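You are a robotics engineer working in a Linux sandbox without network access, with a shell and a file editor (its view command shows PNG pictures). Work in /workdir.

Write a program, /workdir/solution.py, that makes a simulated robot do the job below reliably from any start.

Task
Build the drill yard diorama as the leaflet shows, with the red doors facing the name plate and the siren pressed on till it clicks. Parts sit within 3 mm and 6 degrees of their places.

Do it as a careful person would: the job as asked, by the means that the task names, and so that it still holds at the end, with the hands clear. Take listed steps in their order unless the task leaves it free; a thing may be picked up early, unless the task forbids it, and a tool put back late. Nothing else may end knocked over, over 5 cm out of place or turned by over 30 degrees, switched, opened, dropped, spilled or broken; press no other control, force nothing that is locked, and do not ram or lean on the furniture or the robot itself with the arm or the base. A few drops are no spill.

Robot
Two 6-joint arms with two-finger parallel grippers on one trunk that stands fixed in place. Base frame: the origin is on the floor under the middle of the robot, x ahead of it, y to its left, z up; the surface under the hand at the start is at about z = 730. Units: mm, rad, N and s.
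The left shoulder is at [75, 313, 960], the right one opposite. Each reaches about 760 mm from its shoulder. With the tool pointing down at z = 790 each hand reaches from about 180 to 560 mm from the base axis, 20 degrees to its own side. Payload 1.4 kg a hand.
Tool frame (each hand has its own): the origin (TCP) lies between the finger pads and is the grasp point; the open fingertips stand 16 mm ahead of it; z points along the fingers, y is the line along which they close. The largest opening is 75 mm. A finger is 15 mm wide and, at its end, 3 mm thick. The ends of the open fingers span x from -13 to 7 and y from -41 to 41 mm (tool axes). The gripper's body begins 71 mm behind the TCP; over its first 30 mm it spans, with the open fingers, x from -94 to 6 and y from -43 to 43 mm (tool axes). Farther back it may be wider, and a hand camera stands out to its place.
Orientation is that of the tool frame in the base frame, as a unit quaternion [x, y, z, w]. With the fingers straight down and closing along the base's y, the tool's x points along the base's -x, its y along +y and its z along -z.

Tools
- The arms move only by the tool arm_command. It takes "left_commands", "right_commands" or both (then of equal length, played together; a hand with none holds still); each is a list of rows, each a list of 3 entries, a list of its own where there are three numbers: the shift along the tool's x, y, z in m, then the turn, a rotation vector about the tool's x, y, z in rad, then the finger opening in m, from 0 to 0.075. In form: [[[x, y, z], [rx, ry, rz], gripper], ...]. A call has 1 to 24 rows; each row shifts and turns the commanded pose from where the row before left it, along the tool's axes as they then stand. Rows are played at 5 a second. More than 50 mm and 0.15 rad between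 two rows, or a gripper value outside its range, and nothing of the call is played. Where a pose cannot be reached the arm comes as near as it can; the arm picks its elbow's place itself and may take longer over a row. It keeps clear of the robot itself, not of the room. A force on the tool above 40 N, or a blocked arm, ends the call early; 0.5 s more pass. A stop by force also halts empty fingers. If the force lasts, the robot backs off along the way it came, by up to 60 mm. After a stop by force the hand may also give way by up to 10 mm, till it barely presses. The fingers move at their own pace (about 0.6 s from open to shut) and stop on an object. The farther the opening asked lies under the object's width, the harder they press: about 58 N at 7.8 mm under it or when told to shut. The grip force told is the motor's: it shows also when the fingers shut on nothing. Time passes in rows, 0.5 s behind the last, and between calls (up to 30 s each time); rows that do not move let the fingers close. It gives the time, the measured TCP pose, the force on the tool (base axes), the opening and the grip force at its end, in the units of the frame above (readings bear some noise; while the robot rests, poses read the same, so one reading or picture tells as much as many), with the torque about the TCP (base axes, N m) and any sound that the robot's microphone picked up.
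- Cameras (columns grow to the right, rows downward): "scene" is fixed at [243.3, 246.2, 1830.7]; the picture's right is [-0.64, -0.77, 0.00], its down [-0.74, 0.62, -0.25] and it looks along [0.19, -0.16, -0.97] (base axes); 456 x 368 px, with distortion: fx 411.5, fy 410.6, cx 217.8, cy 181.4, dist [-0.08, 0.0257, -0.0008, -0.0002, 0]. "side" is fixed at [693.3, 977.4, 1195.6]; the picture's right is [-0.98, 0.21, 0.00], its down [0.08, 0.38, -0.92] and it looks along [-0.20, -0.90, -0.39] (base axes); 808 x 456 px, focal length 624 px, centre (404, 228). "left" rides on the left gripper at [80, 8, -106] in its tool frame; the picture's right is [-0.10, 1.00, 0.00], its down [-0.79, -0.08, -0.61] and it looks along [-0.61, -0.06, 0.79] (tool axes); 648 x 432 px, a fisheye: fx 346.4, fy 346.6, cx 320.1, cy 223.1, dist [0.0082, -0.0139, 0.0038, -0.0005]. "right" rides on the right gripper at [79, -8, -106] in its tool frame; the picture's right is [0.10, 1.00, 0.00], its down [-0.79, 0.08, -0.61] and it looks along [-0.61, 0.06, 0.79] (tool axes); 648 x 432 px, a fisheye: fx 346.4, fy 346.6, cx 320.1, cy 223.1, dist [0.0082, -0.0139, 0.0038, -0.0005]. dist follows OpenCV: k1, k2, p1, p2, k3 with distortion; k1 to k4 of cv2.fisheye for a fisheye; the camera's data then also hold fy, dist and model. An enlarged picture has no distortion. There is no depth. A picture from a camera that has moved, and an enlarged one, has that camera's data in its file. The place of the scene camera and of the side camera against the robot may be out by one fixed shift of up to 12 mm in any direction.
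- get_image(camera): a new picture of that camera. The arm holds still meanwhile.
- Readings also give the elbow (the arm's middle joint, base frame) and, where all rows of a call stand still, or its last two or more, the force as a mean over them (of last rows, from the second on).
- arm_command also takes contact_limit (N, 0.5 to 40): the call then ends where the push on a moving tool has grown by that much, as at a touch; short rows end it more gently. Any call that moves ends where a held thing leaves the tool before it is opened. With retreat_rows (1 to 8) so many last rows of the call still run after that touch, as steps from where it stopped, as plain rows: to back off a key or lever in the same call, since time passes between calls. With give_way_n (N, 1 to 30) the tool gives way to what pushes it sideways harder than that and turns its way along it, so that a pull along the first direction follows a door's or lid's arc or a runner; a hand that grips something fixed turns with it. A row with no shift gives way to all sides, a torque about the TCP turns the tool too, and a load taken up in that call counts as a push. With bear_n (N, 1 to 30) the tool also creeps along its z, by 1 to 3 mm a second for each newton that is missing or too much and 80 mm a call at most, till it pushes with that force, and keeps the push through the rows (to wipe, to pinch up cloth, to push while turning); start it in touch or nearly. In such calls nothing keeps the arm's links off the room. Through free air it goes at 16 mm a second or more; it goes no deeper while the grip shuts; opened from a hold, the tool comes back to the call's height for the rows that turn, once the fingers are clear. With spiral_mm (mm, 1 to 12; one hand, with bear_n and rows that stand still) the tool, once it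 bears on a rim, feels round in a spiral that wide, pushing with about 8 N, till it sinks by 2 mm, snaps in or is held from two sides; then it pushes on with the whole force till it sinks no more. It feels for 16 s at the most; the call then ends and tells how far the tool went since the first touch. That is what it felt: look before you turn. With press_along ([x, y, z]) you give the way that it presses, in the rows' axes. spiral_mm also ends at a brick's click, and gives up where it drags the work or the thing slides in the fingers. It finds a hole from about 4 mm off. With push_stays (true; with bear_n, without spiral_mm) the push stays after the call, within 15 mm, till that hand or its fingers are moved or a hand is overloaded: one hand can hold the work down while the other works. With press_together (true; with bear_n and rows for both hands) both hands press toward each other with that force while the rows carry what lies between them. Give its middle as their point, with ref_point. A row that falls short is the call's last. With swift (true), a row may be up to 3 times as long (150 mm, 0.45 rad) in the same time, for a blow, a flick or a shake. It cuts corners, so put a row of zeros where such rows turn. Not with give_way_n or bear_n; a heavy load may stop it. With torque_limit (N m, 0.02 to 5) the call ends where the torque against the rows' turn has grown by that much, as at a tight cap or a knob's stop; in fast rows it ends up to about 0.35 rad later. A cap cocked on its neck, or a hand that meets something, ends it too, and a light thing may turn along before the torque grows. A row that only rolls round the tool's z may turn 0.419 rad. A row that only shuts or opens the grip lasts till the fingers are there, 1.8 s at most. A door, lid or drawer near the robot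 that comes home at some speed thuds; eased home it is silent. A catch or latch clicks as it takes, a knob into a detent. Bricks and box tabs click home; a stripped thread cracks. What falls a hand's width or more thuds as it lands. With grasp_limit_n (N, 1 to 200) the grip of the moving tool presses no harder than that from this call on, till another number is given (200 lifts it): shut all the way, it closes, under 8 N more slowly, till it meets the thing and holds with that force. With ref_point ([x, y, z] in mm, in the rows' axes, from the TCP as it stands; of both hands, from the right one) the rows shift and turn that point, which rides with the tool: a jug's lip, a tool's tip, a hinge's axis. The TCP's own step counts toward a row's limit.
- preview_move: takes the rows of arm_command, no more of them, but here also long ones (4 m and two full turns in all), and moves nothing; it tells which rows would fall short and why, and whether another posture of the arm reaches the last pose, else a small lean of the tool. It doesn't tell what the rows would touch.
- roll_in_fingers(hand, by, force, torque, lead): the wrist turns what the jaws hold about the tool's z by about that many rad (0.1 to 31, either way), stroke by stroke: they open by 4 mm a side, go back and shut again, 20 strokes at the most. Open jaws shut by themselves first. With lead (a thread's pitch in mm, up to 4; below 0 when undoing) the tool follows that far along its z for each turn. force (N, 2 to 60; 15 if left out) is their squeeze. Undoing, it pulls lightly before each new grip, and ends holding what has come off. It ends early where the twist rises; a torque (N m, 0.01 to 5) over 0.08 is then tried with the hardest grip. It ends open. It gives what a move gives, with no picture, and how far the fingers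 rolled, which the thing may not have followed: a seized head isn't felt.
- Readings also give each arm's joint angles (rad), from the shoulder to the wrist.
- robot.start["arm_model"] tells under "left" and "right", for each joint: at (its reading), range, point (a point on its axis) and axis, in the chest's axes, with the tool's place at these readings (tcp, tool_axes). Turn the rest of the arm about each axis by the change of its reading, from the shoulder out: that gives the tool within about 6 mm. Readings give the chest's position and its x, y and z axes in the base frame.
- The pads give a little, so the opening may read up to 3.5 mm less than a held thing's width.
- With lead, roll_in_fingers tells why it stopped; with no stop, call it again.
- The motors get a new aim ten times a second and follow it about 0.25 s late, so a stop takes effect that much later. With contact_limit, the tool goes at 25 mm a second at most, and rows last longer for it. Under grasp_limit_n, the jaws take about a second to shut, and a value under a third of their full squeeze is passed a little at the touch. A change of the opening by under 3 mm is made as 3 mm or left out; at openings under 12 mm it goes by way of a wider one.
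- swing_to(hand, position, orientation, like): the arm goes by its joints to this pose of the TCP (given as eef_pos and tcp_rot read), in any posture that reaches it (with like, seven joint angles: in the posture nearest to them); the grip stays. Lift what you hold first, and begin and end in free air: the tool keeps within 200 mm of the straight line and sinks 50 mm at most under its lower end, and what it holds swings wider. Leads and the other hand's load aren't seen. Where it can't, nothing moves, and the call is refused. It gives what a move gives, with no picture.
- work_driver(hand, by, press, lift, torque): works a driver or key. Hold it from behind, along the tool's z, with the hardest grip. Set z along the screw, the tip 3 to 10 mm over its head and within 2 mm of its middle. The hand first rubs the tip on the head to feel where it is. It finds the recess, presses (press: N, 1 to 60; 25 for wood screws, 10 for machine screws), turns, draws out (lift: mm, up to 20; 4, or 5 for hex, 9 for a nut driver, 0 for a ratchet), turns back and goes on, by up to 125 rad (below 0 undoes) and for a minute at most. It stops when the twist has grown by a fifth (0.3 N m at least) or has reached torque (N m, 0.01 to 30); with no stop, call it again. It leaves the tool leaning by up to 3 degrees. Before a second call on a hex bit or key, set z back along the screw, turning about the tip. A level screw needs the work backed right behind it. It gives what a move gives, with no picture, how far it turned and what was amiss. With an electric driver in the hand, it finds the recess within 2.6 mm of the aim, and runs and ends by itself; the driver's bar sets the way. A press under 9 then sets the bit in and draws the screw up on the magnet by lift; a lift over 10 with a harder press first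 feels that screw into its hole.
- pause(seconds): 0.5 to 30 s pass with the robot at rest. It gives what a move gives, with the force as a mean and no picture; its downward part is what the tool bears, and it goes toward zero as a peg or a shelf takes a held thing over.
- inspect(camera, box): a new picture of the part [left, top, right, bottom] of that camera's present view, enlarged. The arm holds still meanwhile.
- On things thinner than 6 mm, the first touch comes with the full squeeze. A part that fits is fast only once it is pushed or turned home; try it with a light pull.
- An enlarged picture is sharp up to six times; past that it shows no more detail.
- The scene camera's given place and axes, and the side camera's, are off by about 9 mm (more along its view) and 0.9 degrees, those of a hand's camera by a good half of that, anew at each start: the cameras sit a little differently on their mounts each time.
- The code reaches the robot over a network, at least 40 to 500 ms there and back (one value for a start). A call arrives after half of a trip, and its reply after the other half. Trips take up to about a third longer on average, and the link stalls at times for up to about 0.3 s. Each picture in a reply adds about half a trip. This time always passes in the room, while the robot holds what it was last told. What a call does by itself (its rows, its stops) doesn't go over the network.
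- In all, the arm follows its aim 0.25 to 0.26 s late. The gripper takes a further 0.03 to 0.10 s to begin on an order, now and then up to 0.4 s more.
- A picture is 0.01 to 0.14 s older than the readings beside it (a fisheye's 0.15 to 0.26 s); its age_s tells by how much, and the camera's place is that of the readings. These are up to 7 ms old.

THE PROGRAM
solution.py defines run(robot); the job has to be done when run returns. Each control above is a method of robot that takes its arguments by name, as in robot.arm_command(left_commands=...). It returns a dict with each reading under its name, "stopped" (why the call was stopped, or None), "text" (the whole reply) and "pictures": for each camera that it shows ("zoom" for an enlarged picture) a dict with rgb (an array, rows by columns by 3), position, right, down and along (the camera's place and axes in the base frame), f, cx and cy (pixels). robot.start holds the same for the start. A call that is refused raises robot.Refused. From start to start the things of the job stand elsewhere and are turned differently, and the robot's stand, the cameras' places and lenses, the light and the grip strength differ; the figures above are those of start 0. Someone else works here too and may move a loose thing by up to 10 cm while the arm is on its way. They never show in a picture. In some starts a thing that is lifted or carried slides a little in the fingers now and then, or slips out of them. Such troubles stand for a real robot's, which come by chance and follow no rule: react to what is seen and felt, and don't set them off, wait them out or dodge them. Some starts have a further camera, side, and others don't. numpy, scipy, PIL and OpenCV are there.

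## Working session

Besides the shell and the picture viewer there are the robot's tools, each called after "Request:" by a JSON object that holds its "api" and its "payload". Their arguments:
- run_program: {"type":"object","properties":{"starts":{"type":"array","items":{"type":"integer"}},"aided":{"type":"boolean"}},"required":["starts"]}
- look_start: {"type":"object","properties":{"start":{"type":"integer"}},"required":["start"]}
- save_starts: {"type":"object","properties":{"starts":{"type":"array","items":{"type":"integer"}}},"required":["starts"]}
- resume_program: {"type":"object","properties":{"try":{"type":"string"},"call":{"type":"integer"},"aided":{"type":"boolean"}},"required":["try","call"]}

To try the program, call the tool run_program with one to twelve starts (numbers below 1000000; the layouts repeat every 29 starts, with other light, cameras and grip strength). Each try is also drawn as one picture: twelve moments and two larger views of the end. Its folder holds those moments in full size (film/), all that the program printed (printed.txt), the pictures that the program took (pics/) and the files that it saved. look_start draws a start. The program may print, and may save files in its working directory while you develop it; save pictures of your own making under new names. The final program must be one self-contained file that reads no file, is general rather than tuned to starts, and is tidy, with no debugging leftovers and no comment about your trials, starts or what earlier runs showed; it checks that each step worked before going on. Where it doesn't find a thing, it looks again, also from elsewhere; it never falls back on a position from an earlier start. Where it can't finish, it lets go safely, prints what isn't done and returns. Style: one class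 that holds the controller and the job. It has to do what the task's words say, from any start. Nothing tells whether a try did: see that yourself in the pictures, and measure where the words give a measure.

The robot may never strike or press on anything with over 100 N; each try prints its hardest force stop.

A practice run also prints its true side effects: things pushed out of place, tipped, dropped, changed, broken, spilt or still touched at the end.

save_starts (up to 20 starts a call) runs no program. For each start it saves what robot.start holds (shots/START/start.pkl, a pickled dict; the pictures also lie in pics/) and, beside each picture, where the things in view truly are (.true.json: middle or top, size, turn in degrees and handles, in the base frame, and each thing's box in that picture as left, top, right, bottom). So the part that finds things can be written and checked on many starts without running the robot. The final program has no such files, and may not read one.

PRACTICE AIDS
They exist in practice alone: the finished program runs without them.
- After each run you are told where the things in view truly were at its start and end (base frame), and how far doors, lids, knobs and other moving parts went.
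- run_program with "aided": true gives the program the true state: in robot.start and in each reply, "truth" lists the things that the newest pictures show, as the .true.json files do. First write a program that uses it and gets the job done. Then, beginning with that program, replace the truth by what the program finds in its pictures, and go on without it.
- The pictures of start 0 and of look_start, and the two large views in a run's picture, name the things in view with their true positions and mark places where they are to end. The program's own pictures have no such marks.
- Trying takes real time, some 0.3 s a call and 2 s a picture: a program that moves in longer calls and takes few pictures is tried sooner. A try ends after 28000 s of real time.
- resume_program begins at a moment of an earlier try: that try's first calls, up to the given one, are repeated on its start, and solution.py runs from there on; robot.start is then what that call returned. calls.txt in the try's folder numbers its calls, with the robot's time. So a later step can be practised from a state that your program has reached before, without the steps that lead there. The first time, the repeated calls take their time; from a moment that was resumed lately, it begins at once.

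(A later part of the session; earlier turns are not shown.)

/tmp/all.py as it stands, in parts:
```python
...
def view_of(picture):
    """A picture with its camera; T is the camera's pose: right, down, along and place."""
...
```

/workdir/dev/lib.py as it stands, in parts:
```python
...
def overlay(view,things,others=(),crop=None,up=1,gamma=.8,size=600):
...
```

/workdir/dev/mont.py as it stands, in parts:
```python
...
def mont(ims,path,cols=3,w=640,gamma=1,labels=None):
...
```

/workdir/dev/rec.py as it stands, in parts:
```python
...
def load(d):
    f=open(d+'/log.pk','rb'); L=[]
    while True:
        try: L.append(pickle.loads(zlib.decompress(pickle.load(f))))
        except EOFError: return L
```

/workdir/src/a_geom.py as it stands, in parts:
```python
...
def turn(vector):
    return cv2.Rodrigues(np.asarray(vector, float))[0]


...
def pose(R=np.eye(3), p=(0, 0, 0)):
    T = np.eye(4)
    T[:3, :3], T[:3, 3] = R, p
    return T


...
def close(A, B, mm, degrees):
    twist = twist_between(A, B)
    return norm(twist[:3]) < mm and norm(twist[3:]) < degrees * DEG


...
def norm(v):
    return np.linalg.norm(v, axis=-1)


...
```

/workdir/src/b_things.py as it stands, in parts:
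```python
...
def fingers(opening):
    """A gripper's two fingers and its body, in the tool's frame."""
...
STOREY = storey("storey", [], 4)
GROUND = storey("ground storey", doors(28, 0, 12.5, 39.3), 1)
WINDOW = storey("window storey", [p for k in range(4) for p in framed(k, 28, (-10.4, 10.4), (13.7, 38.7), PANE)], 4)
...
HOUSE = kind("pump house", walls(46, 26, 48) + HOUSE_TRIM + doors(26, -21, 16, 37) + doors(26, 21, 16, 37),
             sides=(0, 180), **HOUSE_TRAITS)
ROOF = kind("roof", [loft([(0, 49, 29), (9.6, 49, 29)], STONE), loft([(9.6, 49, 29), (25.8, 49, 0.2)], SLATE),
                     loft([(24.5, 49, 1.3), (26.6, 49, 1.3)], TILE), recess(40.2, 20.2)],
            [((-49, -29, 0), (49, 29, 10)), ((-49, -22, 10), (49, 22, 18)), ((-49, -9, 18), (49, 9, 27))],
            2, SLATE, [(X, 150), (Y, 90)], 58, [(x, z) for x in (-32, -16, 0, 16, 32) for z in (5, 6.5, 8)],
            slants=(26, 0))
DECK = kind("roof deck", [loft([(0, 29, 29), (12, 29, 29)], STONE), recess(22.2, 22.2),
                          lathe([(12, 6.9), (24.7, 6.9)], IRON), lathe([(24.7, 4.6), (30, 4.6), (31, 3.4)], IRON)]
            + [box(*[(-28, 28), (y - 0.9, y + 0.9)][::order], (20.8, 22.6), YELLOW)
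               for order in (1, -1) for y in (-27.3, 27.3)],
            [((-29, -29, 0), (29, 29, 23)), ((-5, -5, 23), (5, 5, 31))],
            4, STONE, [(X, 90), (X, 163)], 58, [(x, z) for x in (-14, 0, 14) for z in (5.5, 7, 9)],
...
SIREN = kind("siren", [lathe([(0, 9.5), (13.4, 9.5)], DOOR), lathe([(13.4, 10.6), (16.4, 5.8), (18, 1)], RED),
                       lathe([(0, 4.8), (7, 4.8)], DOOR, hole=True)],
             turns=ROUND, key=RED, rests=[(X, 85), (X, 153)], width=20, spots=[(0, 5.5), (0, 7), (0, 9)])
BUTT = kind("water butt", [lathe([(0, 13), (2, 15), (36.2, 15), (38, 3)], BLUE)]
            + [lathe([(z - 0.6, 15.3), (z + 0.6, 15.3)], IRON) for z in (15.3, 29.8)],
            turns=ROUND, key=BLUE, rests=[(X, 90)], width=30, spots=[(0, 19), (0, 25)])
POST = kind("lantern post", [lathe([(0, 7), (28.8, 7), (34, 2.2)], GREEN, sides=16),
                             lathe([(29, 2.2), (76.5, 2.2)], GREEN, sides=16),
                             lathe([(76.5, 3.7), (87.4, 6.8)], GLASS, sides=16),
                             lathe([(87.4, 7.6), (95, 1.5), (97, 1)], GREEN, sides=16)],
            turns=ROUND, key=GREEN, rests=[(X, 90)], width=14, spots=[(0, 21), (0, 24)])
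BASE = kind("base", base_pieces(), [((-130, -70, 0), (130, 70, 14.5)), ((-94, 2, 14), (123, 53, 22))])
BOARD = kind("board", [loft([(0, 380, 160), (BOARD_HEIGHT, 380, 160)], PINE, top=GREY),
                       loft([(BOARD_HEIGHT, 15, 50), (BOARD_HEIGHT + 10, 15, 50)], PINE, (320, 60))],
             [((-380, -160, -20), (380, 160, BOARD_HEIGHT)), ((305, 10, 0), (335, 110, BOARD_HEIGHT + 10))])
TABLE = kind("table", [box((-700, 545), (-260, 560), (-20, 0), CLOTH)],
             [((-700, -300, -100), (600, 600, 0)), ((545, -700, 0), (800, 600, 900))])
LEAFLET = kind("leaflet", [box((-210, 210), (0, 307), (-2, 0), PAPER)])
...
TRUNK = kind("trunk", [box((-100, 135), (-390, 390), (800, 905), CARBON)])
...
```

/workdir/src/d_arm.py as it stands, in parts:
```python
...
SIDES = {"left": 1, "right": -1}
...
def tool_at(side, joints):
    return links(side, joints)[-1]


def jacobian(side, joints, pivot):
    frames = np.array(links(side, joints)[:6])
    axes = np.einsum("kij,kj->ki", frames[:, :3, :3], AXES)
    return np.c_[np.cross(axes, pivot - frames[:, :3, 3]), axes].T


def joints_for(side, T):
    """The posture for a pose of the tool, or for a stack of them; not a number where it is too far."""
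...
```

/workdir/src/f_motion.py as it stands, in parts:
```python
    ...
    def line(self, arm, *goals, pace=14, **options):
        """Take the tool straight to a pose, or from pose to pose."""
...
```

```bash
cd /workdir; grep -n "siren" runs/011_start2/trace.txt | grep -v "see " | head -20; wc -l runs/011_start2/trace.txt runs/011_start7/trace.txt; ls -la runs/011_start2 runs/011_start7 | head -40; df -h /workdir | tail -1; du -sh runs
```

```text
5: 13     6    found ('water butt', [288, -231, 758], 1.0) ('pump house', [534, -125, 767], 1.0) ('roof', [412, -104, 749], 1.0) ('storey', [583, 155, 761], 0.99) ('storey', [299, 318, 768], 1.0) ('storey', [469, 465, 767], 1.0) ('roof deck', [360, 432, 752], 1.0) ('siren', [280, -2, 747], 1.0) ('lantern post', [441, -207, 795], 1.0) ('lantern post', [499, -208, 786], 1.0)
690:644   818  pick siren siren
691:644   818   plan_pick siren siren
694:646   823   reconsider left siren
696:649   826   !! RuntimeError('the siren is not between the fingers')
699:650   828  pick siren siren
700:650   828   plan_pick siren siren
703:653   835   reconsider left siren
711:663   847  put left siren
712:663   847   plan_put left siren
716:664   851   lose siren
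719:666   854  seek siren
731:697   899  seek siren
743:728   946  seek siren
755:759   992  seek siren
767:790  1037  seek siren
779:821  1084  seek siren
791:852  1130  seek siren
803:883  1177  seek siren
815:914  1223  seek siren
  1750 runs/011_start2/trace.txt
  1224 runs/011_start7/trace.txt
  2974 total
runs/011_start2:
total 745012
drwxr-xr-x  4 agent agent      4096 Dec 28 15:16 .
drwxr-xr-x 30 agent agent      4096 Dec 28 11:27 ..
-rw-r--r--  1 agent agent     79786 Jan  1  1970 calls.txt
drwxr-xr-x  2 agent agent      4096 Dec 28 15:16 film
-rw-r--r--  1 agent agent   1112859 Jan  1  1970 film.png
-rw-r--r--  1 agent agent 758222251 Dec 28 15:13 log.pk
drwxr-xr-x  2 agent agent    135168 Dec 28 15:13 pics
-rw-r--r--  1 agent agent       597 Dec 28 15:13 printed.txt
-rw-r--r--  1 agent agent     85743 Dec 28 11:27 solution.py
-rw-r--r--  1 agent agent    130472 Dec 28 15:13 trace.txt
-rw-r--r--  1 agent agent   3085857 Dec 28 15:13 trace.txt.pk

runs/011_start7:
total 173172
drwxr-xr-x  4 agent agent      4096 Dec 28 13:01 .
drwxr-xr-x 30 agent agent      4096 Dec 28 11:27 ..
-rw-r--r--  1 agent agent     25463 Jan  1  1970 calls.txt
drwxr-xr-x  2 agent agent      4096 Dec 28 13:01 film
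-rw-r--r--  1 agent agent   1182624 Jan  1  1970 film.png
-rw-r--r--  1 agent agent 174932198 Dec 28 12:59 log.pk
drwxr-xr-x  2 agent agent     24576 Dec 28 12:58 pics
-rw-r--r--  1 agent agent      1208 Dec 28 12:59 printed.txt
-rw-r--r--  1 agent agent     85743 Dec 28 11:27 solution.py
-rw-r--r--  1 agent agent    107322 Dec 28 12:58 trace.txt
-rw-r--r--  1 agent agent    923301 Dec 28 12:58 trace.txt.pk
/dev/vda        252G  3.7G   78G   5% /
2.1G	runs
```

```bash
cd /workdir; head -70 runs/011_start7/trace.txt | cut -c1-230
```

```text
  0     0  survey
  4     5   see scene base 0.40/214 11.5mm 0.9d; board 0.42/219 1.5mm 0.4d
  4     5   overview
 12     5    see scene base 0.44/212 0.3mm 0.1d; board 0.43/219 0.2mm 0.2d
 12     5    found ('water butt', [449, -315, 759], 1.0) ('pump house', [659, -6, 769], 1.0) ('roof', [370, -24, 750], 1.0) ('storey', [392, 219, 770], 1.0) ('storey', [509, 391, 770], 1.0) ('storey', [610, 398, 770], 1.0) ('roof 
 14    18   see left base 0.52/197 8.9mm 1.2d; roof 0.49/167 5.2mm 0.2d; lanter 0.58/56 1.9mm 0.7d; lanter 0.55/74 2.2mm 0.8d
 17    28   see left base 0.55/191 4.6mm 1.1d; board 0.77/113 1.7mm 0.5d
 19    33   see left base 0.52/215 2.7mm 0.1d
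 22    41   see right base 0.46/212 11.8mm 2.4d
 24    46   see right base 0.43/202 3.3mm 0.8d; board 0.69/209 1.8mm 0.2d; NO window 0.55/15 0.2mm 0.0d
 26    49   see right base 0.44/202 4.7mm 0.4d; board 0.70/200 1.5mm 0.1d
 26    49  pick water butt water butt
 26    49   plan_pick water butt water butt
 26    49     -> right at [ 456.5 -317.8  730.6] pinch [ 0. -0. 25.] tilt 13 
 29    58   see right board 0.58/213 7.9mm 0.6d; water  0.36/243 1.6mm 1.9d
 29    58   reconsider right water butt
 32    61   see right board 0.60/214 3.5mm 0.3d; water  0.34/241 0.8mm 0.4d
 32    61     miss [ 0.1  0.5 -5.7] [-0.3  0.3  0.3] 5.7 step [  0  14   0 -11   0   0] F [ 0.2 -0.3  0.6]
 33    63     miss [-1.8  0.8 -1.1] [-0.1  0.4  0.1] 1.9 step [  8   0   0   6 -16  -4] F [-0.7  1.   0.8]
 34    64     miss [-0.4  0.8 -0. ] [ 1.  -0.1 -0.1] 0.9 step [0 0 0 0 4 7] F [-0.9  0.2  0.3]
 35    66   grip 0 -> 28.9
 37    68   see right board 0.61/213 1.9mm 0.3d; water  0.30/243 0.4mm 0.5d
 37    68  put right water butt
 37    68   plan_put right water butt
 37    68     -> base [544.5 -52.3 747.5] tilt 14
 40    78   see right base 0.42/207 2.1mm 0.3d; water  0.30/245 4.3mm 7.7d
 40    78   plan_put right water butt
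 40    78     -> base [544.6 -51.1 746.5] tilt 8
 43    87   see right base 0.41/196 1.1mm 0.3d; NO water  0.24/245 3.2mm 5.2d
 43    87   plan_put right water butt
 43    87     -> base [544.  -51.8 746.7] tilt 37
 46    98   see right base 0.50/216 1.8mm 0.3d; water  0.42/125 0.3mm 0.3d; NO roof 0.47/49 0.0mm 0.0d
 48   100   see right base 0.49/209 2.3mm 0.4d; water  0.42/124 0.2mm 0.1d; NO roof 0.43/38 0.1mm 0.0d
 48   100     miss [-0.7 -2.8 -0.2] [-0.8  0.1  0.1] 4.9 step [ 0  0  0 11 -9  0] F [-1.8 -0.7  1.1]
 49   102     miss [ 0.8  0.5 -2.2] [ 0.1 -0.3 -0.1] 2.3 step [ 0  5  0 -8  0  0] F [-0.1 -1.3  0. ]
 50   103     miss [-0.6 -1.1 -1.6] [-0.3  0.1 -0. ] 2.5 step [0 0 0 5 0 0] F [-1.   0.4  1. ]
 51   105     miss [ 0.4 -0.4 -2. ] [-0.  -0.1 -0.1] 1.8 step [0 0 0 0 0 0] F [ 0.8 -0.1 -0.3]
 52   105   see right base 0.49/203 3.0mm 0.3d; water  0.41/124 0.4mm 0.6d; NO roof 0.35/24 0.1mm 0.0d
 52   105     miss [ 0.9 -0.6  1. ] [ 0.1 -0.6  0.1] 2.0 step [ 0  0  0  0 -7  3] F [ 0.8 -0.1 -0.3]
 53   107     miss [2.  3.4 1.5] [ 0.9 -0.9 -0.1] 6.7 step [  5   0   0 -15  -9 -10] F [-0.4 -2.   0.2]
 54   108     miss [1.5 0.9 2.2] [0.6 0.1 0.1] 3.4 step [ 0  0  0 -8 -4  0] F [-0.3 -1.4 -0.5]
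 55   110     miss [0.4 0.  2.1] [0.3 0.4 0.1] 1.8 step [ 0  0  0  0 -4  8] F [-0.1  1.   0.2]
 57   111   see right base 0.49/199 1.3mm 0.2d; water  0.39/125 0.3mm 0.5d; NO roof 0.27/22 0.1mm 0.0d
 57   111     miss [1.8 0.3 5.4] [ 0.7 -0.1 -0.1] 5.2 step [ 0 -8  0  0 -7 -8] F [-2.2 -0.6 -0.4]
 58   113     miss [0.5 2.6 2.2] [0.8 0.4 0.3] 4.8 step [ 0 -8  0  0 11 13] F [ 1.   0.9 -1.7]
 59   115     miss [2.1 2.9 4.4] [ 0.9 -0.4 -0.2] 7.0 step [  0 -10   0  -6   5   0] F [ 2.9  2.2 -0.5]
 60   116     miss [2.3 2.9 4.3] [ 0.6 -0.5 -0.1] 7.0 step [  0 -10   0  -7   4   0] F [ 0.9 -0.1 -0.7]
 62   118   see right base 0.49/196 1.7mm 0.2d; water  0.39/125 0.2mm 0.3d; NO roof 0.25/30 0.0mm 0.0d
 62   118     miss [ 3.  -1.1  5.7] [ 0.1 -0.3 -0.1] 6.9 step [  0  -6   0   0 -19   5] F [ 1.3  1.  -0.2]
 63   120     miss [1.1 1.7 1.5] [ 0.9  0.2 -0.3] 3.7 step [ 0  0  0 -9  0  0] F [ 1.2  1.  -0.9]
 64   121     miss [1.4 1.9 2.3] [ 0.9  0.2 -0.3] 4.4 step [ 0 -6  0 -5  4  0] F [-0.6 -1.1  0. ]
 65   123     miss [1.  0.5 2.2] [ 0.4  0.2 -0.2] 2.5 step [ 0 -4  0  0  0  3] F [ 0.9  0.6 -1. ]
 66   124     miss [  0.    0.1 -14.6] [ 0.1  0.5 -0.3] 11.3 step [  0  29   0 -27   0   4] F [ 1.6  1.6 -1.6]
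 68   126   see right base 0.51/199 0.5mm 0.1d; water  0.38/131 0.1mm 0.8d; NO roof 0.30/33 0.0mm 0.0d
 70   128   see right base 0.50/191 2.0mm 0.2d; water  0.40/125 0.2mm 0.3d; NO roof 0.30/25 0.0mm 0.0d
 70   128     miss [ 3.8 -1.3  5.1] [ 0.5 -0.1 -0.3] 7.8 step [ -7 -11   0   0   0  17] F [-0.3 -0.1 -0.9]
 71   131     miss [1.9 0.9 1.6] [ 0.6 -0.2 -0.6] 3.8 step [  0   0   0 -10  -5   0] F [ 1.8  1.7 -0.5]
 72   132     miss [2.  0.  7.1] [ 0.3  0.2 -0.7] 6.4 step [  0 -12   0   5  -9   6] F [ 1.1  1.2 -0.7]
 73   134     miss [3.  2.6 3.6] [ 1.2  0.  -0.9] 7.3 step [  0  -7   0 -11   0   5] F [ 0.3  1.1 -1.2]
 75   135   see right base 0.48/191 1.7mm 0.2d; water  0.41/126 0.1mm 0.4d
 75   135     miss [3.1 0.1 4.5] [ 1.   0.2 -0.8] 6.3 step [ -9 -15   0   0  20  16] F [ 0.7  1.1 -0.8]
 76   137     miss [ 0.5 -0.9 -2.6] [-0.1  0.  -1.1] 2.6 step [-6  0  0  0 14 15] F [ 1.   0.7 -0.5]
 77   139     miss [ 0.4 -0.1  0.3] [-0.2 -1.  -1.6] 1.1 step [ 0  0  0  0 -3  0] F [ 0.   0.3 -0.2]
 78   139   see right base 0.52/195 1.3mm 0.2d; water  0.40/126 0.1mm 0.3d
 78   139     miss [ 1.5 -3.3  0.7] [-0.4 -0.7 -1.6] 6.1 step [ -5   0   0   0  -6 -13] F [ 0.   0.3 -0.2]
 79   141     miss [-0.   0.1 -1.3] [-0.3 -0.  -0.8] 1.1 step [0 0 0 0 0 3] F [ 0.3 -0.3 -0.2]
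 80   141   see right base 0.51/201 0.6mm 0.1d; water  0.41/125 0.1mm 0.3d; NO roof 0.33/18 0.0mm 0.0d
 80   141     miss [ 0.9 -2.1 -0.5] [-0.4  0.1 -0.9] 3.8 step [-4  0  0  0  0  0] F [ 0.3 -0.3 -0.2]
 81   143     miss [-0.3  0.7 -1.5] [-0.4 -0.1 -0.9] 1.7 step [0 0 0 0 5 6] F [-0.3 -0.3 -1. ]
 82   144     miss [ 0.5 -0.7 -0.6] [-0.4 -0.6 -1.4] 1.7 step [ 0  0  0  0 -5 -3] F [ 0.1 -1.1  0.3]
```

```bash
cd /workdir; sed -n 686,722p runs/011_start2/trace.txt | cut -c1-260; ls runs/011_start2/pics | sed -n '1,5p'; ls runs/011_start2/pics | wc -l; sed -n '645,668p' runs/011_start2/calls.txt | cut -c1-200
```

```text
640   814   release left window storey
642   817    grip 75 -> 74.9
644   818    see left base 0.46/242 1.7mm 0.2d; roof d 0.57/227 1.6mm 0.9d; NO water  0.61/15 0.5mm 0.0d; NO window 0.44/249 0.2mm 0.0d; NO ground 0.52/163 0.2mm 0.0d
644   818  SEATED roof deck [ 0.3 -0.9 -1.8] [ 0.6 -0.1  0.2]
644   818  pick siren siren
644   818   plan_pick siren siren
644   818     -> left at [280.4  -5.9 733.7] pinch [0. 0. 9.] tilt 7 
646   823   see left NO base 0.16/122 2.8mm 0.4d; siren 0.77/66 2.0mm 0.8d
646   823   reconsider left siren
649   826   see left NO base 0.21/139 3.3mm 0.5d; NO siren 0.73/76 0.4mm 1.3d
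649   826   !! RuntimeError('the siren is not between the fingers')
649   826  withdraw left
650   828  withdraw right
650   828  pick siren siren
650   828   plan_pick siren siren
650   828     -> left at [280.4  -4.1 733. ] pinch [-0.  0.  9.] tilt 7 
653   835   see left base 0.41/167 2.3mm 0.3d; board 0.53/229 1.5mm 0.2d; siren 0.76/67 1.1mm 1.0d
653   835   reconsider left siren
656   838   see left base 0.46/79 1.3mm 0.2d; siren 0.76/78 0.8mm 0.3d
656   838     miss [ 0.1 -1.8 -5.8] [-0.8 -0.1 -0.2] 5.9 step [  0  18   0 -22  -7  -6] F [0.1 0.9 0.2]
657   840     miss [ 0.3 -1.3 -2.9] [-0.6 -0.3 -0.1] 3.1 step [  0   9   0 -12  -4   0] F [0.  0.8 0.6]
658   841     miss [ 1.4 -1.5 -1.7] [-0.6 -0.6 -0.1] 2.3 step [ -9   0   0 -10  20   5] F [-1.3  0.4  0.5]
659   842     miss [ 2.9 -0.6 -1.3] [-1.3  0.1  0.4] 2.7 step [  0   0   0 -10  10   4] F [-0.5  0.4  0. ]
661   846   grip 0 -> 19.8
663   847   see left base 0.39/201 1.6mm 0.2d; board 0.53/229 1.7mm 0.1d; NO siren 0.53/106 0.7mm 1.7d
663   847  put left siren
663   847   plan_put left siren
663   847     -> roof deck [431.9 180.3 921.6] tilt 5
664   851   !! RuntimeError('the left arm was stopped: stopped in row 10 (left hand): the held thing left the tool; the commanded pose is now the measured one')
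664   851  withdraw left
664   851   lose siren
665   852   grip 35 -> 35.0
666   854  withdraw right
666   854  seek siren
668   856   see left base 0.48/236 3.4mm 0.6d; NO ground 0.54/57 0.1mm 0.0d
668   856   overview
678   861    see scene base 0.45/239 0.0mm 0.0d; board 0.50/218 0.2mm 0.0d; NO pump h 0.42/43 0.1mm 0.0d
000_left.json
000_left.png
000_right.json
000_right.png
000_scene.json
3494
645 823.1 s arm_command
646 823.2 s get_image
647 823.5 s inspect
648 825.9 s arm_command
649 826.0 s get_image
650 828.1 s arm_command
651 833.8 s arm_command
652 835.2 s arm_command
653 835.4 s get_image
654 835.7 s inspect
655 838.1 s arm_command
656 838.2 s get_image
657 839.7 s arm_command
658 841.0 s arm_command
659 842.2 s arm_command
660 843.4 s arm_command
661 845.5 s arm_command
662 846.9 s arm_command
663 847.1 s get_image
664 850.7 s arm_command
665 852.0 s arm_command
666 854.2 s arm_command
667 856.2 s arm_command
668 856.3 s get_image
```

```bash
cd /workdir; cat dev/mont.py; cat > /tmp/trunc.py <<'E'
import pickle,os
for d,n in (('runs/011_start2',700),):
    f=open(d+'/log.pk','rb'); 
    for i in range(n): pickle.load(f)
    pos=f.tell(); f.close(); os.truncate(d+'/log.pk',pos); print(pos)
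E
python3 /tmp/trunc.py; ls runs/011_start2/pics | awk -F_ '$1+0>700' | wc -l
```

```text
from PIL import Image, ImageDraw
import numpy as np
def mont(ims,path,cols=3,w=640,gamma=1,labels=None):
    ims=[Image.fromarray((255*(m/255.)**gamma).astype('u1')) for m in ims]
    ims=[m.resize((w,int(m.height*w/m.width)),Image.LANCZOS) for m in ims]
    h=max(m.height for m in ims)
    W=Image.new('RGB',(w*cols,h*((len(ims)+cols-1)//cols)))
    for i,m in enumerate(ims):
        if labels: ImageDraw.Draw(m).text((3,3),str(labels[i]),fill=(255,255,0))
        W.paste(m,((i%cols)*w,(i//cols)*h))
    W.save(path)
119718508
3108
```

```bash
cd /workdir; cd runs/011_start2/pics; ls | awk -F_ '$1+0>700' | xargs rm; ls | awk -F_ '$1+0>=644 && $1+0<=670' | tr '\n' ' '; ls | tail -3; cd /workdir; cat > dev/show.py <<'E'
"""show.py RUN n n n ... : pictures of those calls with the filter's belief drawn in."""
from lib import *
import zlib
def stream(d):
    f=open(d+'/log.pk','rb'); n=0
    while True:
        try: b=pickle.load(f)
        except EOFError: return
        yield n,b; n+=1
def calls(d,ns):
    out={}
    for n,b in stream(d):
        if n in ns: out[n]=pickle.loads(zlib.decompress(b))
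        if n>=max(ns): break
    return out
def studies(d):
    f=open(d+'/trace.txt.pk','rb'); S={}
    while True:
        try: s=pickle.load(f); S[s[0]]=s
        except EOFError: return S
KINDS={k.name:k for k in (BASE,BOARD,TABLE,LEAFLET,TRUNK,STOREY,GROUND,WINDOW,HOUSE,ROOF,DECK,SIREN,BUTT,POST)}
if __name__=='__main__':
    d=glob.glob('/workdir/runs/'+sys.argv[1])[0]; opts=[a for a in sys.argv[2:] if '=' in a]; ns=[int(a) for a in sys.argv[2:] if '=' not in a]
    o=dict(a.split('=') for a in opts); C=calls(d,ns); S=studies(d); ims=[]
    for n in ns:
        name,k,r=C[n]; v=view_of(list(r['pictures'].values())[-1])
        if n in S and 'raw' not in o:
            _,T,f,c,things,tool=S[n][:6]; v.T=T
            th=[(KINDS[a].form,b) for a,b in things if a not in('table','trunk')]
            if tool: th.append((fingers(round(tool[1])),tool[0]))
            im=overlay(v,th,up=2)
        else: im=cv2.resize((255*(v.rgb/255.)**.8).astype('u1'),None,fx=2,fy=2,interpolation=cv2.INTER_CUBIC)
        if 'crop' in o:
            a,b,c_,d_=[2*int(x) for x in o['crop'].split(',')]; im=im[b:d_,a:c_]
        ims.append(im)
    cols=int(o.get('cols',2)); mont(ims,'/tmp/s.png',cols=cols,w=int(o.get('w',1500//cols)),labels=ns)
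E
python3 dev/show.py 011_start2 644 653 656 663
```

```text
644_left.json 644_left.png 647_left.json 647_left.png 651_left.json 651_left.png 654_left.json 654_left.png 659_left.json 659_left.png 663_left.json 663_left.png 665_left.json 665_left.png 667_left.json 667_left.png 698_left.png
700_left.json
700_left.png
```

View /tmp/s.png

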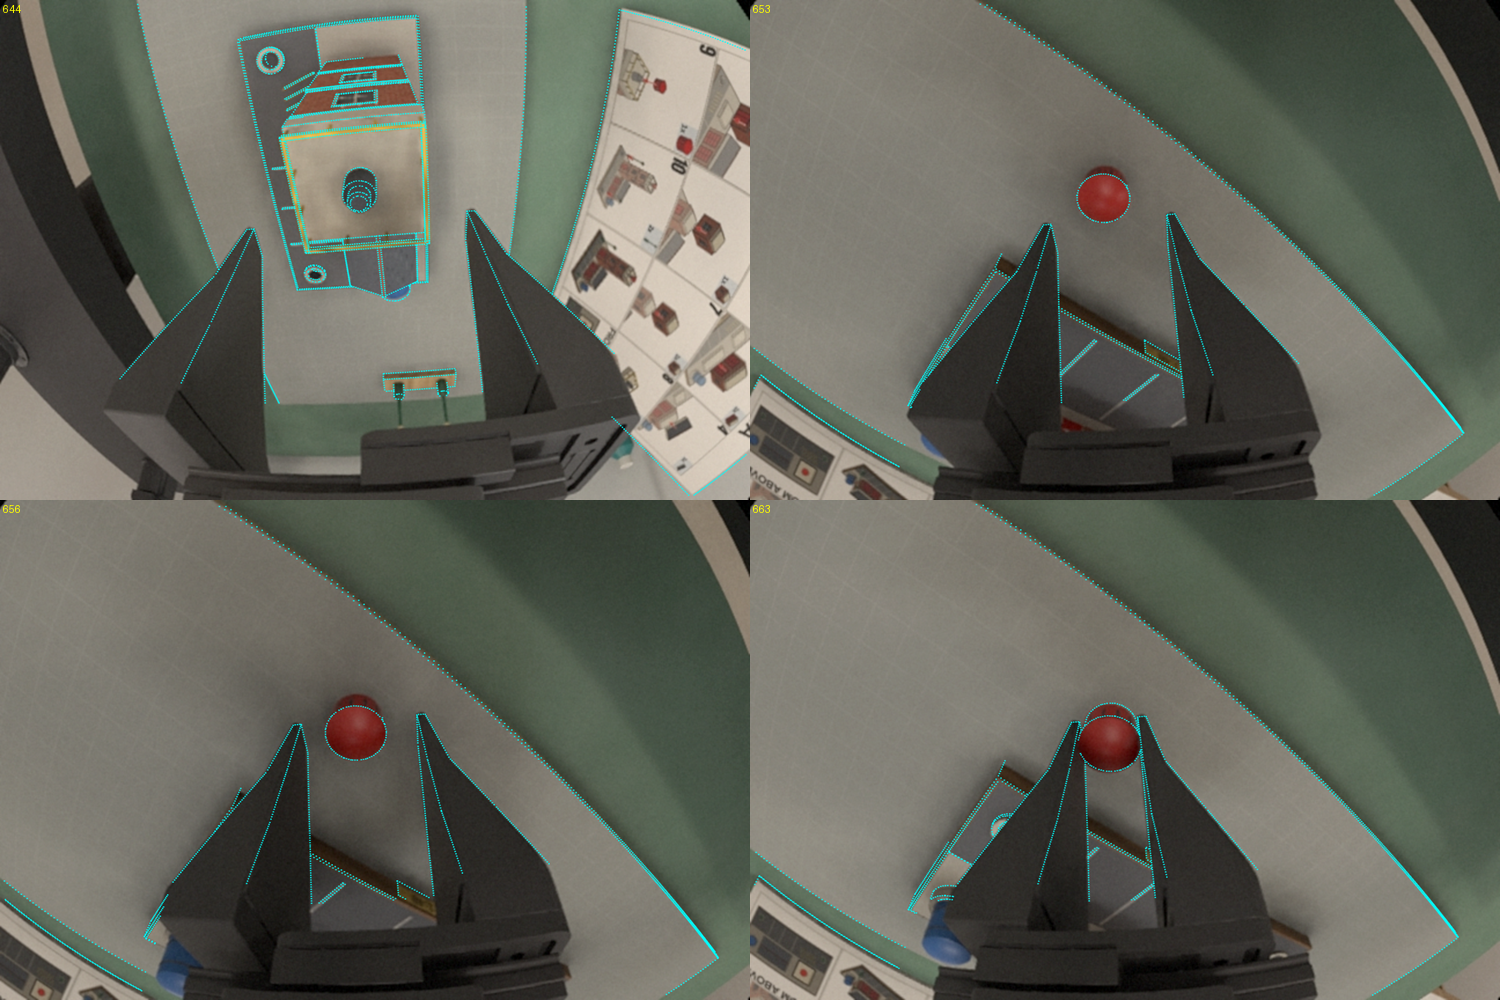

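```bash
cd /workdir; grep -v "miss \|see " runs/011_start2/trace.txt | head -135 | cut -c1-200
```

```text
  0     0  survey
  4     6   overview
 13     6    found ('water butt', [288, -231, 758], 1.0) ('pump house', [534, -125, 767], 1.0) ('roof', [412, -104, 749], 1.0) ('storey', [583, 155, 761], 0.99) ('storey', [299, 318, 768], 1.0) ('stor
 27    43  pick water butt water butt
 27    43   plan_pick water butt water butt
 27    43     -> right at [ 292.6 -234.4  735.3] pinch [ 0.  0. 19.] tilt 2 
 29    49   reconsider right water butt
 34    55   grip 0 -> 28.9
 36    57  put right water butt
 36    57   plan_put right water butt
 36    57     -> base [444.9   0.4 748.3] tilt 0
116   150   !! RuntimeError('the water butt does not go into its place')
116   150  withdraw left
116   150  withdraw right
117   152  put right water butt
117   152   plan_put right water butt
117   152     -> base [443.5  -1.2 748. ] tilt 1
193   240   !! RuntimeError('the water butt does not go into its place')
193   240  withdraw left
193   240  withdraw right
194   242  put right water butt
194   242   plan_put right water butt
194   242     -> base [443.3  -1.1 748. ] tilt 0
273   330   !! RuntimeError('the water butt does not go into its place')
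273   330  withdraw left
273   330  withdraw right
274   332  put right water butt
274   332   plan_put right water butt
274   332     -> base [443.9  -0.4 748.2] tilt 1
293   353   release right base
295   356    grip 50 -> 49.8
297   358    reconsider right water butt
298   358  NOT seated water butt [-1.  -0.  -2.3] [-0.3  0.3 -1.6]
298   358  pick water butt water butt
298   358   plan_pick water butt water butt
298   358     -> left at [442.9  -0.3 745.7] pinch [ 0.  0. 25.] tilt 0 
301   367   reconsider left water butt
307   375   grip 0 -> 28.9
309   376  put left water butt
309   376   plan_put left water butt
309   376     -> base [442.    2.4 748.2] tilt 1
333   408   release left base
335   411    grip 50 -> 49.8
337   412    reconsider left water butt
338   412  SEATED water butt [ 1.2 -0.3 -1.7] [-1.   0.3  2. ]
338   412  pick pump house pump house
338   412   plan_pick pump house pump house
338   412     -> right at [ 534.4 -130.   734.6] pinch [ 0.  0. 24.] tilt 14 
346   432   grip 0 -> 51.7
348   433  put right pump house
348   433   plan_put right pump house
348   433     -> base [433.   80.2 748.2] tilt 15
349   436   !! RuntimeError('the right arm was stopped: stopped in row 4 (right hand): the held thing left the tool; the commanded pose is now the measured one')
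349   436  withdraw left
349   436  withdraw right
350   437  put right pump house
350   437   plan_put right pump house
350   437     -> base [433.   80.2 748.2] tilt 15
352   440   !! RuntimeError('the pump house is not to be seen in the fingers')
352   440  withdraw left
352   440  withdraw right
352   440   lose pump house
353   443   grip 35 -> 35.0
354   445  seek pump house
357   454   found ('pump house', [541, -119, 764], 1.0)
357   454  walk_round pump house
360   462  pick pump house pump house
360   462   plan_pick pump house pump house
360   462     -> right at [ 540.9 -121.5  736.7] pinch [ 0.  0. 24.] tilt 15 
368   476   grip 0 -> 51.7
370   477  put right pump house
370   477   plan_put right pump house
370   477     -> base [433.   79.5 749.4] tilt 15
447   564   release right base
449   567    grip 72 -> 71.8
451   569  SEATED pump house [ 0.6 -1.   1.4] [0.3 0.5 0. ]
451   569  pick roof roof
451   569   plan_pick roof roof
451   569     -> left at [ 414.9 -109.6  736.3] pinch [0. 0. 8.] tilt 15 
461   590   grip 0 -> 57.4
463   592  put left roof
463   592   plan_put left roof
463   592     -> pump house [432.1  78.5 796.9] tilt 15
484   616   release left pump house
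486   618    grip 75 -> 74.9
488   620  SEATED roof [ 0.2 -0.8  0. ] [-0.3  0.7  0.1]
488   620  pick ground storey ground storey
488   620   plan_pick ground storey ground storey
488   620     -> left at [298.  312.8 735.6] pinch [ 0.  0. 26.] tilt 7 
496   635   grip 0 -> 55.5
498   636  put left ground storey
498   636   plan_put left ground storey
498   636     -> base [427.2 179.5 746.1] tilt 7
537   681   release left base
539   684    grip 75 -> 74.5
541   686  SEATED ground storey [0.7 0.9 1.1] [-0.7  0.8 -0.1]
541   686  pick window storey window storey
541   686   plan_pick window storey window storey
541   686     -> left at [577.3 152.1 728.4] pinch [ 0.  0. 26.] tilt 22 
549   698   grip 0 -> 55.9
551   700  put left window storey
551   700   plan_put left window storey
551   700     -> ground storey [427.8 179.3 796.4] tilt 30
573   725   release left ground storey
575   728    grip 75 -> 74.9
577   730  SEATED window storey [0.1 0.3 0.5] [ 0.1  0.3 -0.1]
577   730  pick window storey window storey
577   730   plan_pick window storey window storey
577   730     -> left at [468.1 461.1 731.8] pinch [ 0.  0. 26.] tilt 0 
586   744   grip 0 -> 55.5
588   746  put left window storey
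588   746   plan_put left window storey
588   746     -> window storey [430.  180.7 846.4] tilt 1
606   768   release left window storey
608   770    grip 75 -> 74.5
610   773  SEATED window storey [ 0.7 -0.2  1.7] [ 0.2  0.2 -0. ]
610   773  pick roof deck roof deck
610   773   plan_pick roof deck roof deck
610   773     -> left at [360.2 427.3 731.8] pinch [0. 0. 9.] tilt 1 
616   784   grip 0 -> 57.4
618   785  put left roof deck
618   785   plan_put left roof deck
618   785     -> window storey [430.5 181.1 896.4] tilt 0
640   814   release left window storey
642   817    grip 75 -> 74.9
644   818  SEATED roof deck [ 0.3 -0.9 -1.8] [ 0.6 -0.1  0.2]
644   818  pick siren siren
644   818   plan_pick siren siren
644   818     -> left at [280.4  -5.9 733.7] pinch [0. 0. 9.] tilt 7 
646   823   reconsider left siren
649   826   !! RuntimeError('the siren is not between the fingers')
649   826  withdraw left
650   828  withdraw right
650   828  pick siren siren
650   828   plan_pick siren siren
```

```bash
cd /workdir; cat > /tmp/a.py <<'E'
import sys; sys.path.insert(0,'/workdir/dev')
from show import *
C=calls('/workdir/runs/011_start2',[347,348,349,350,351,352,662,663,664,665])
for n in C:
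    name,k,r=C[n]
    if name=='arm_command':
        rows=list(k.values())[0]
        print(n,len(rows),[round(float(norm(np.array(x[0]))*1000)) for x in rows]); print(r['text'][:900] if n in(349,664) else (r['left_eef_pos'],r['right_eef_pos'],r['left_grip_width'],r['right_grip_width'],r['left_grip_force'],r['right_grip_force']))
E
python3 /tmp/a.py; cat runs/011_start2/printed.txt
```

```text
347 4 [27, 12, 5, 0]
([166.2, 408.9, 964.0], [533.8, -139.4, 792.1], 49.8, 51.7, 0.1, 21.6)
349 15 [15, 33, 37, 26, 37, 37, 37, 37, 37, 24, 24, 37, 28, 12, 0]
time: 435.8
left_eef_pos: [166.1, 408.9, 963.9]
left_tcp_rot: [0.101, 0.995, 0.01, 0.011]
left_wrist_force: [0.8, -0.2, -0.3]
left_ft_torque: [-0.01, -0.04, -0.01]
left_grip_width: 49.8
left_grip_force: 0.1
left_joint angles: [-0.59, -0.387, 0.0, 2.196, 1.304, 1.573, -0.792]
left_elbow: [-6.0, 255.9, 1204.1]
right_eef_pos: [528.3, -121.3, 903.3]
right_tcp_rot: [-0.654, 0.739, 0.117, 0.111]
right_wrist_force: [1.3, 0.1, 0.1]
right_ft_torque: [0.03, 0.0, 0.0]
right_grip_width: 23.9
right_grip_force: 0.0
right_joint angles: [0.34, 1.014, 0.0, 0.6, 1.405, 1.271, -1.091]
right_elbow: [290.0, -218.0, 1099.0]
right joints allow a turn about the tool's z of: [0.175, -0.873]
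chest position: [0.0, -0.1, 960.0]
chest axes: [[1.0, 0.0, 0.0], [0.0, 1.0, 0.0], [0.0, 0.0, 1.0]]
stopped in row 4 (right hand): the held thing left the tool; the commanded pose is now the measured one
350 4 [4, 7, 4, 0]
([166.5, 408.7, 963.8], [533.2, -118.9, 917.1], 49.8, 0.0, 0.0, 0.0)
351 13 [33, 31, 34, 34, 34, 34, 34, 30, 31, 34, 26, 11, 0]
([166.5, 408.8, 963.8], [429.1, 73.0, 807.2], 49.8, 0.0, 0.1, 0.0)
662 4 [21, 12, 5, 0]
([286.2, -11.5, 789.1], [207.2, -284.5, 964.2], 19.8, 71.8, 22.2, 0.0)
664 24 [19, 32, 36, 36, 36, 36, 23, 20, 9, 10, 10, 11, 11, 11, 12, 12, 12, 12, 12, 12, 12, 12, 12, 12]
time: 850.7
left_eef_pos: [291.9, 11.3, 995.4]
left_tcp_rot: [-0.249, 0.968, -0.024, -0.032]
left_wrist_force: [-0.6, 0.5, -0.4]
left_ft_torque: [0.0, 0.02, 0.01]
left_grip_width: 0.0
left_grip_force: 42.6
left_joint angles: [0.745, 0.426, 0.0, 1.26, 1.45, 1.491, 1.25]
left_elbow: [155.0, 212.0, 1199.9]
right_eef_pos: [207.2, -284.5, 964.2]
right_tcp_rot: [0.442, 0.897, 0.002, 0.011]
right_wrist_force: [0.6, 0.7, -0.3]
right_ft_torque: [0.04, -0.01, -0.02]
right_grip_width: 71.8
right_grip_force: 0.1
right_joint angles: [-0.106, -0.398, 0.0, 2.201, 1.318, 1.576, 0.81]
right_elbow: [-21.9, -291.0, 1203.0]
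left joints allow a turn about the tool's z of: [3.491, -0.698]
chest position: [0.0, -0.1, 960.0]
chest axes: [[1.0, 0.0, 0.0], [0.0, 1.0, 0.0], [0.0, 0.0, 1.0]]
heard: thud, thud, thud
stopped in row 10 (left hand): the held thing left the tool; the commanded pose is now the measured o
665 2 [0, 0]
([291.5, 11.0, 995.7], [207.2, -284.4, 964.3], 35.0, 71.8, 0.1, 0.1)
Trying again: the water butt does not go into its place
Trying again: the water butt does not go into its place
Trying again: the water butt does not go into its place
Trying again: the right arm was stopped: stopped in row 4 (right hand): the held thing left the tool; the commanded pose is now the measured one
Trying again: the pump house is not to be seen in the fingers
Trying again: the siren is not between the fingers
Trying again: the left arm was stopped: stopped in row 10 (left hand): the held thing left the tool; the commanded pose is now the measured one
done 7 real 13549 sim 4830
```

```bash
cd /workdir; python3 dev/show.py 011_start7 32 37 40 43 46 52 crop=170,60,490,340 cols=3; python3 - <<'E'
import json,glob
t=json.load(open(glob.glob('/workdir/shots/7/pics/*scene.true.json')[0]))
for x in (t if isinstance(t,list) else t.get('things',t)): print(str(x)[:260])
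E
```

```text
{'name': 'tower ground storey', 'centre': [387.0, 217.0, 768.0], 'size': [56.0, 56.0, 58.0], 'yaw': 147.0, 'tilt': 0, 'foot_top_z': [739.0, 797.0], 'box': [157, 175, 184, 205]}
{'name': 'tower window storey', 'centre': [501.0, 391.0, 768.0], 'size': [56.0, 56.0, 58.0], 'yaw': 156.0, 'tilt': 0, 'foot_top_z': [739.0, 797.0], 'box': [142, 107, 170, 138]}
{'name': 'tower window storey', 'centre': [601.0, 401.0, 768.0], 'size': [56.0, 56.0, 58.0], 'yaw': 40.0, 'tilt': 0, 'foot_top_z': [739.0, 797.0], 'box': [167, 84, 190, 111]}
{'name': 'tower roof deck', 'centre': [409.0, 331.0, 754.0], 'size': [58.0, 58.0, 31.0], 'yaw': 75.0, 'tilt': 0, 'foot_top_z': [739.0, 770.0], 'box': [135, 145, 162, 174]}
{'name': 'model pump house', 'centre': [659.0, -2.0, 767.0], 'size': [92.0, 52.0, 56.0], 'yaw': -168.0, 'tilt': 0, 'foot_top_z': [739.0, 795.0], 'box': [281, 152, 317, 194]}
{'name': 'pump house roof', 'centre': [370.0, -27.0, 752.0], 'size': [98.0, 58.0, 27.0], 'yaw': 173.0, 'tilt': 0, 'foot_top_z': [739.0, 766.0], 'box': [212, 237, 245, 279]}
{'name': 'model water butt', 'centre': [456.0, -316.0, 758.0], 'size': [30.0, 30.0, 38.0], 'yaw': -107.0, 'tilt': 0, 'foot_top_z': [739.0, 777.0], 'box': [335, 305, 351, 318]}
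{'name': 'model lantern post', 'centre': [542.0, -267.0, 787.0], 'size': [15.0, 15.0, 97.0], 'yaw': -90.0, 'tilt': 0, 'foot_top_z': [739.0, 836.0], 'box': [345, 265, 361, 275]}
{'name': 'model lantern post', 'centre': [602.0, -267.0, 787.0], 'size': [15.0, 15.0, 97.0], 'yaw': -90.0, 'tilt': 0, 'foot_top_z': [739.0, 836.0], 'box': [358, 247, 376, 258]}
{'name': 'model siren', 'centre': [403.0, -142.0, 748.0], 'size': [21.0, 21.0, 18.0], 'yaw': -13.0, 'tilt': 0, 'foot_top_z': [739.0, 757.0]}
{'name': 'diorama base', 'centre': [512.0, 53.0, 750.0], 'size': [260.0, 140.0, 22.0], 'yaw': -90.0, 'tilt': 0, 'foot_top_z': [739.0, 761.0], 'box': [195, 152, 301, 237]}
{'name': 'diorama project board', 'centre': [512.0, 53.0, 739.0], 'size': [760.0, 320.0, 19.0], 'yaw': -90.0, 'tilt': 0, 'foot_top_z': [730.0, 749.0], 'box': [111, 81, 393, 346]}
```

View /tmp/s.png

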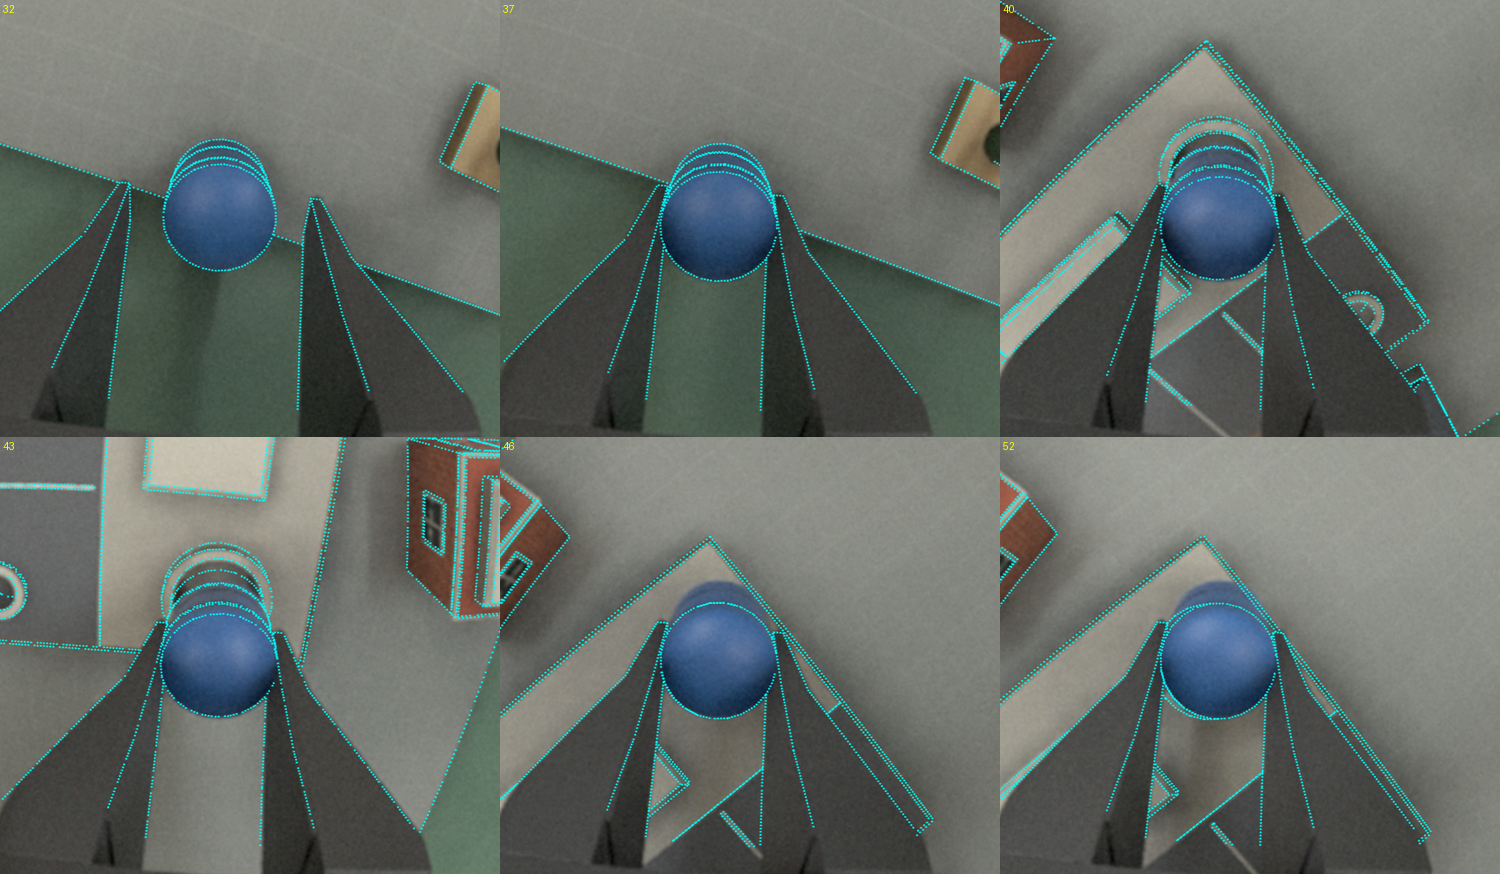

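```bash
cd /workdir; cat > dev/jresp.py <<'E'
from show import *
def joint_log(d):
    out=[]; cmd={}; q={}
    def rd(r,name):
        raw,side=r[f"{name}_joint angles"],SIDES[name]
        j=np.array([-side*raw[0],raw[1],raw[3],raw[4],side*(raw[5]-np.pi/2),side*raw[6]])
        tip=tool_at(side,j)[:3,3]
        return j+np.linalg.pinv(jacobian(side,j,tip)[:3],0.02)@(r[f"{name}_eef_pos"]-tip)
    for n,b in stream(d):
        name,k,r=pickle.loads(zlib.decompress(b))
        if name=='start':
            for a in SIDES: q[a]=rd(r,a); cmd[a]=tool_at(SIDES[a],q[a])
        if name!='arm_command': continue
        a='left' if 'left_commands' in k else 'right'; rows=k[a+'_commands']; c0=joints_for(SIDES[a],cmd[a]); cs=[]
        for p,w,g in rows: cmd[a]=cmd[a]@pose(turn(w),np.array(p)*1000); cs.append(joints_for(SIDES[a],cmd[a]))
        q1=rd(r,a); out.append(Bag(n=n,arm=a,q0=q[a],q1=q1,c0=c0,cs=np.array(cs),F=np.array(r[a+'_wrist_force']),stopped=r['stopped'],rows=len(rows),w=r[a+'_grip_width'],t=r['time']))
        q[a]=q1
        if r['stopped']: cmd[a]=tool_at(SIDES[a],q1)
    return out
if __name__=='__main__':
    for d in sys.argv[1:]:
        pickle.dump(joint_log('/workdir/runs/'+d),open('/tmp/j_%s.pk'%d,'wb'))
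E
python3 dev/jresp.py 011_start2 011_start7; cat dev/plot.py; cat > /tmp/a.py <<'E'
import sys; sys.path.insert(0,'/workdir/dev')
from lib import *
W=np.full((900,1500,3),255,'u1')
for s,col in (('2',(255,0,0)),('7',(0,0,255))):
  for r in pickle.load(open('/tmp/j_011_start%s.pk'%s,'rb')):
    if abs(r.q1-r.q0).max()>0.06 or r.stopped or r.n>660: continue
    for j in range(6):
        x,y=(r.cs[-1,j]-r.q0[j])*1000,(r.q1[j]-r.q0[j])*1000
        ox,oy=250+500*(j%3),225+450*(j//3)
        if abs(x)<49 and abs(y)<44: cv2.circle(W,(int(ox+5*x),int(oy-5*y)),2,col if r.arm=='right' else (0,160,0),-1)
for j in range(6):
    ox,oy=250+500*(j%3),225+450*(j//3)
    for k in range(-40,41,10):
        cv2.line(W,(ox+5*k,oy-210),(ox+5*k,oy+210),(200,200,200) if k else (0,0,0)); cv2.line(W,(ox-230,oy+5*k),(ox+230,oy+5*k),(200,200,200) if k else (0,0,0))
    cv2.putText(W,'J%d'%(j+1),(ox-220,oy-190),0,.8,(0,0,0))
cv2.imwrite('/tmp/s.png',W[...,::-1])
E
python3 /tmp/a.py
```

```text
import numpy as np, cv2
def panel(series,w=300,h=240,lines=True):
    im=np.full((h,w,3),255,'u1'); A=np.vstack([np.c_[x,y] for x,y in series]); lo,hi=A.min(0),A.max(0); hi=hi+1e-9
    f=lambda p:((p-lo)/(hi-lo)*[w-20,-(h-30)]+[10,h-15]).astype(int)
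    z=f(np.zeros(2)); cv2.line(im,(int(z[0]),0),(int(z[0]),h),(200,200,200)); cv2.line(im,(0,int(z[1])),(w,int(z[1])),(200,200,200))
    for (x,y),c in zip(series,[(200,0,0),(0,0,220),(0,150,0),(150,0,150)]*9):
        P=f(np.c_[x,y])
        if lines: cv2.polylines(im,[P.astype(np.int32)],False,c)
        for p in P: cv2.circle(im,(int(p[0]),int(p[1])),2,c,-1)
    cv2.putText(im,'x %.3g..%.3g y %.3g..%.3g'%(lo[0],hi[0],lo[1],hi[1]),(2,11),0,.42,(0,0,0)); cv2.rectangle(im,(0,0),(w-1,h-1),(0,0,0)); return im
```

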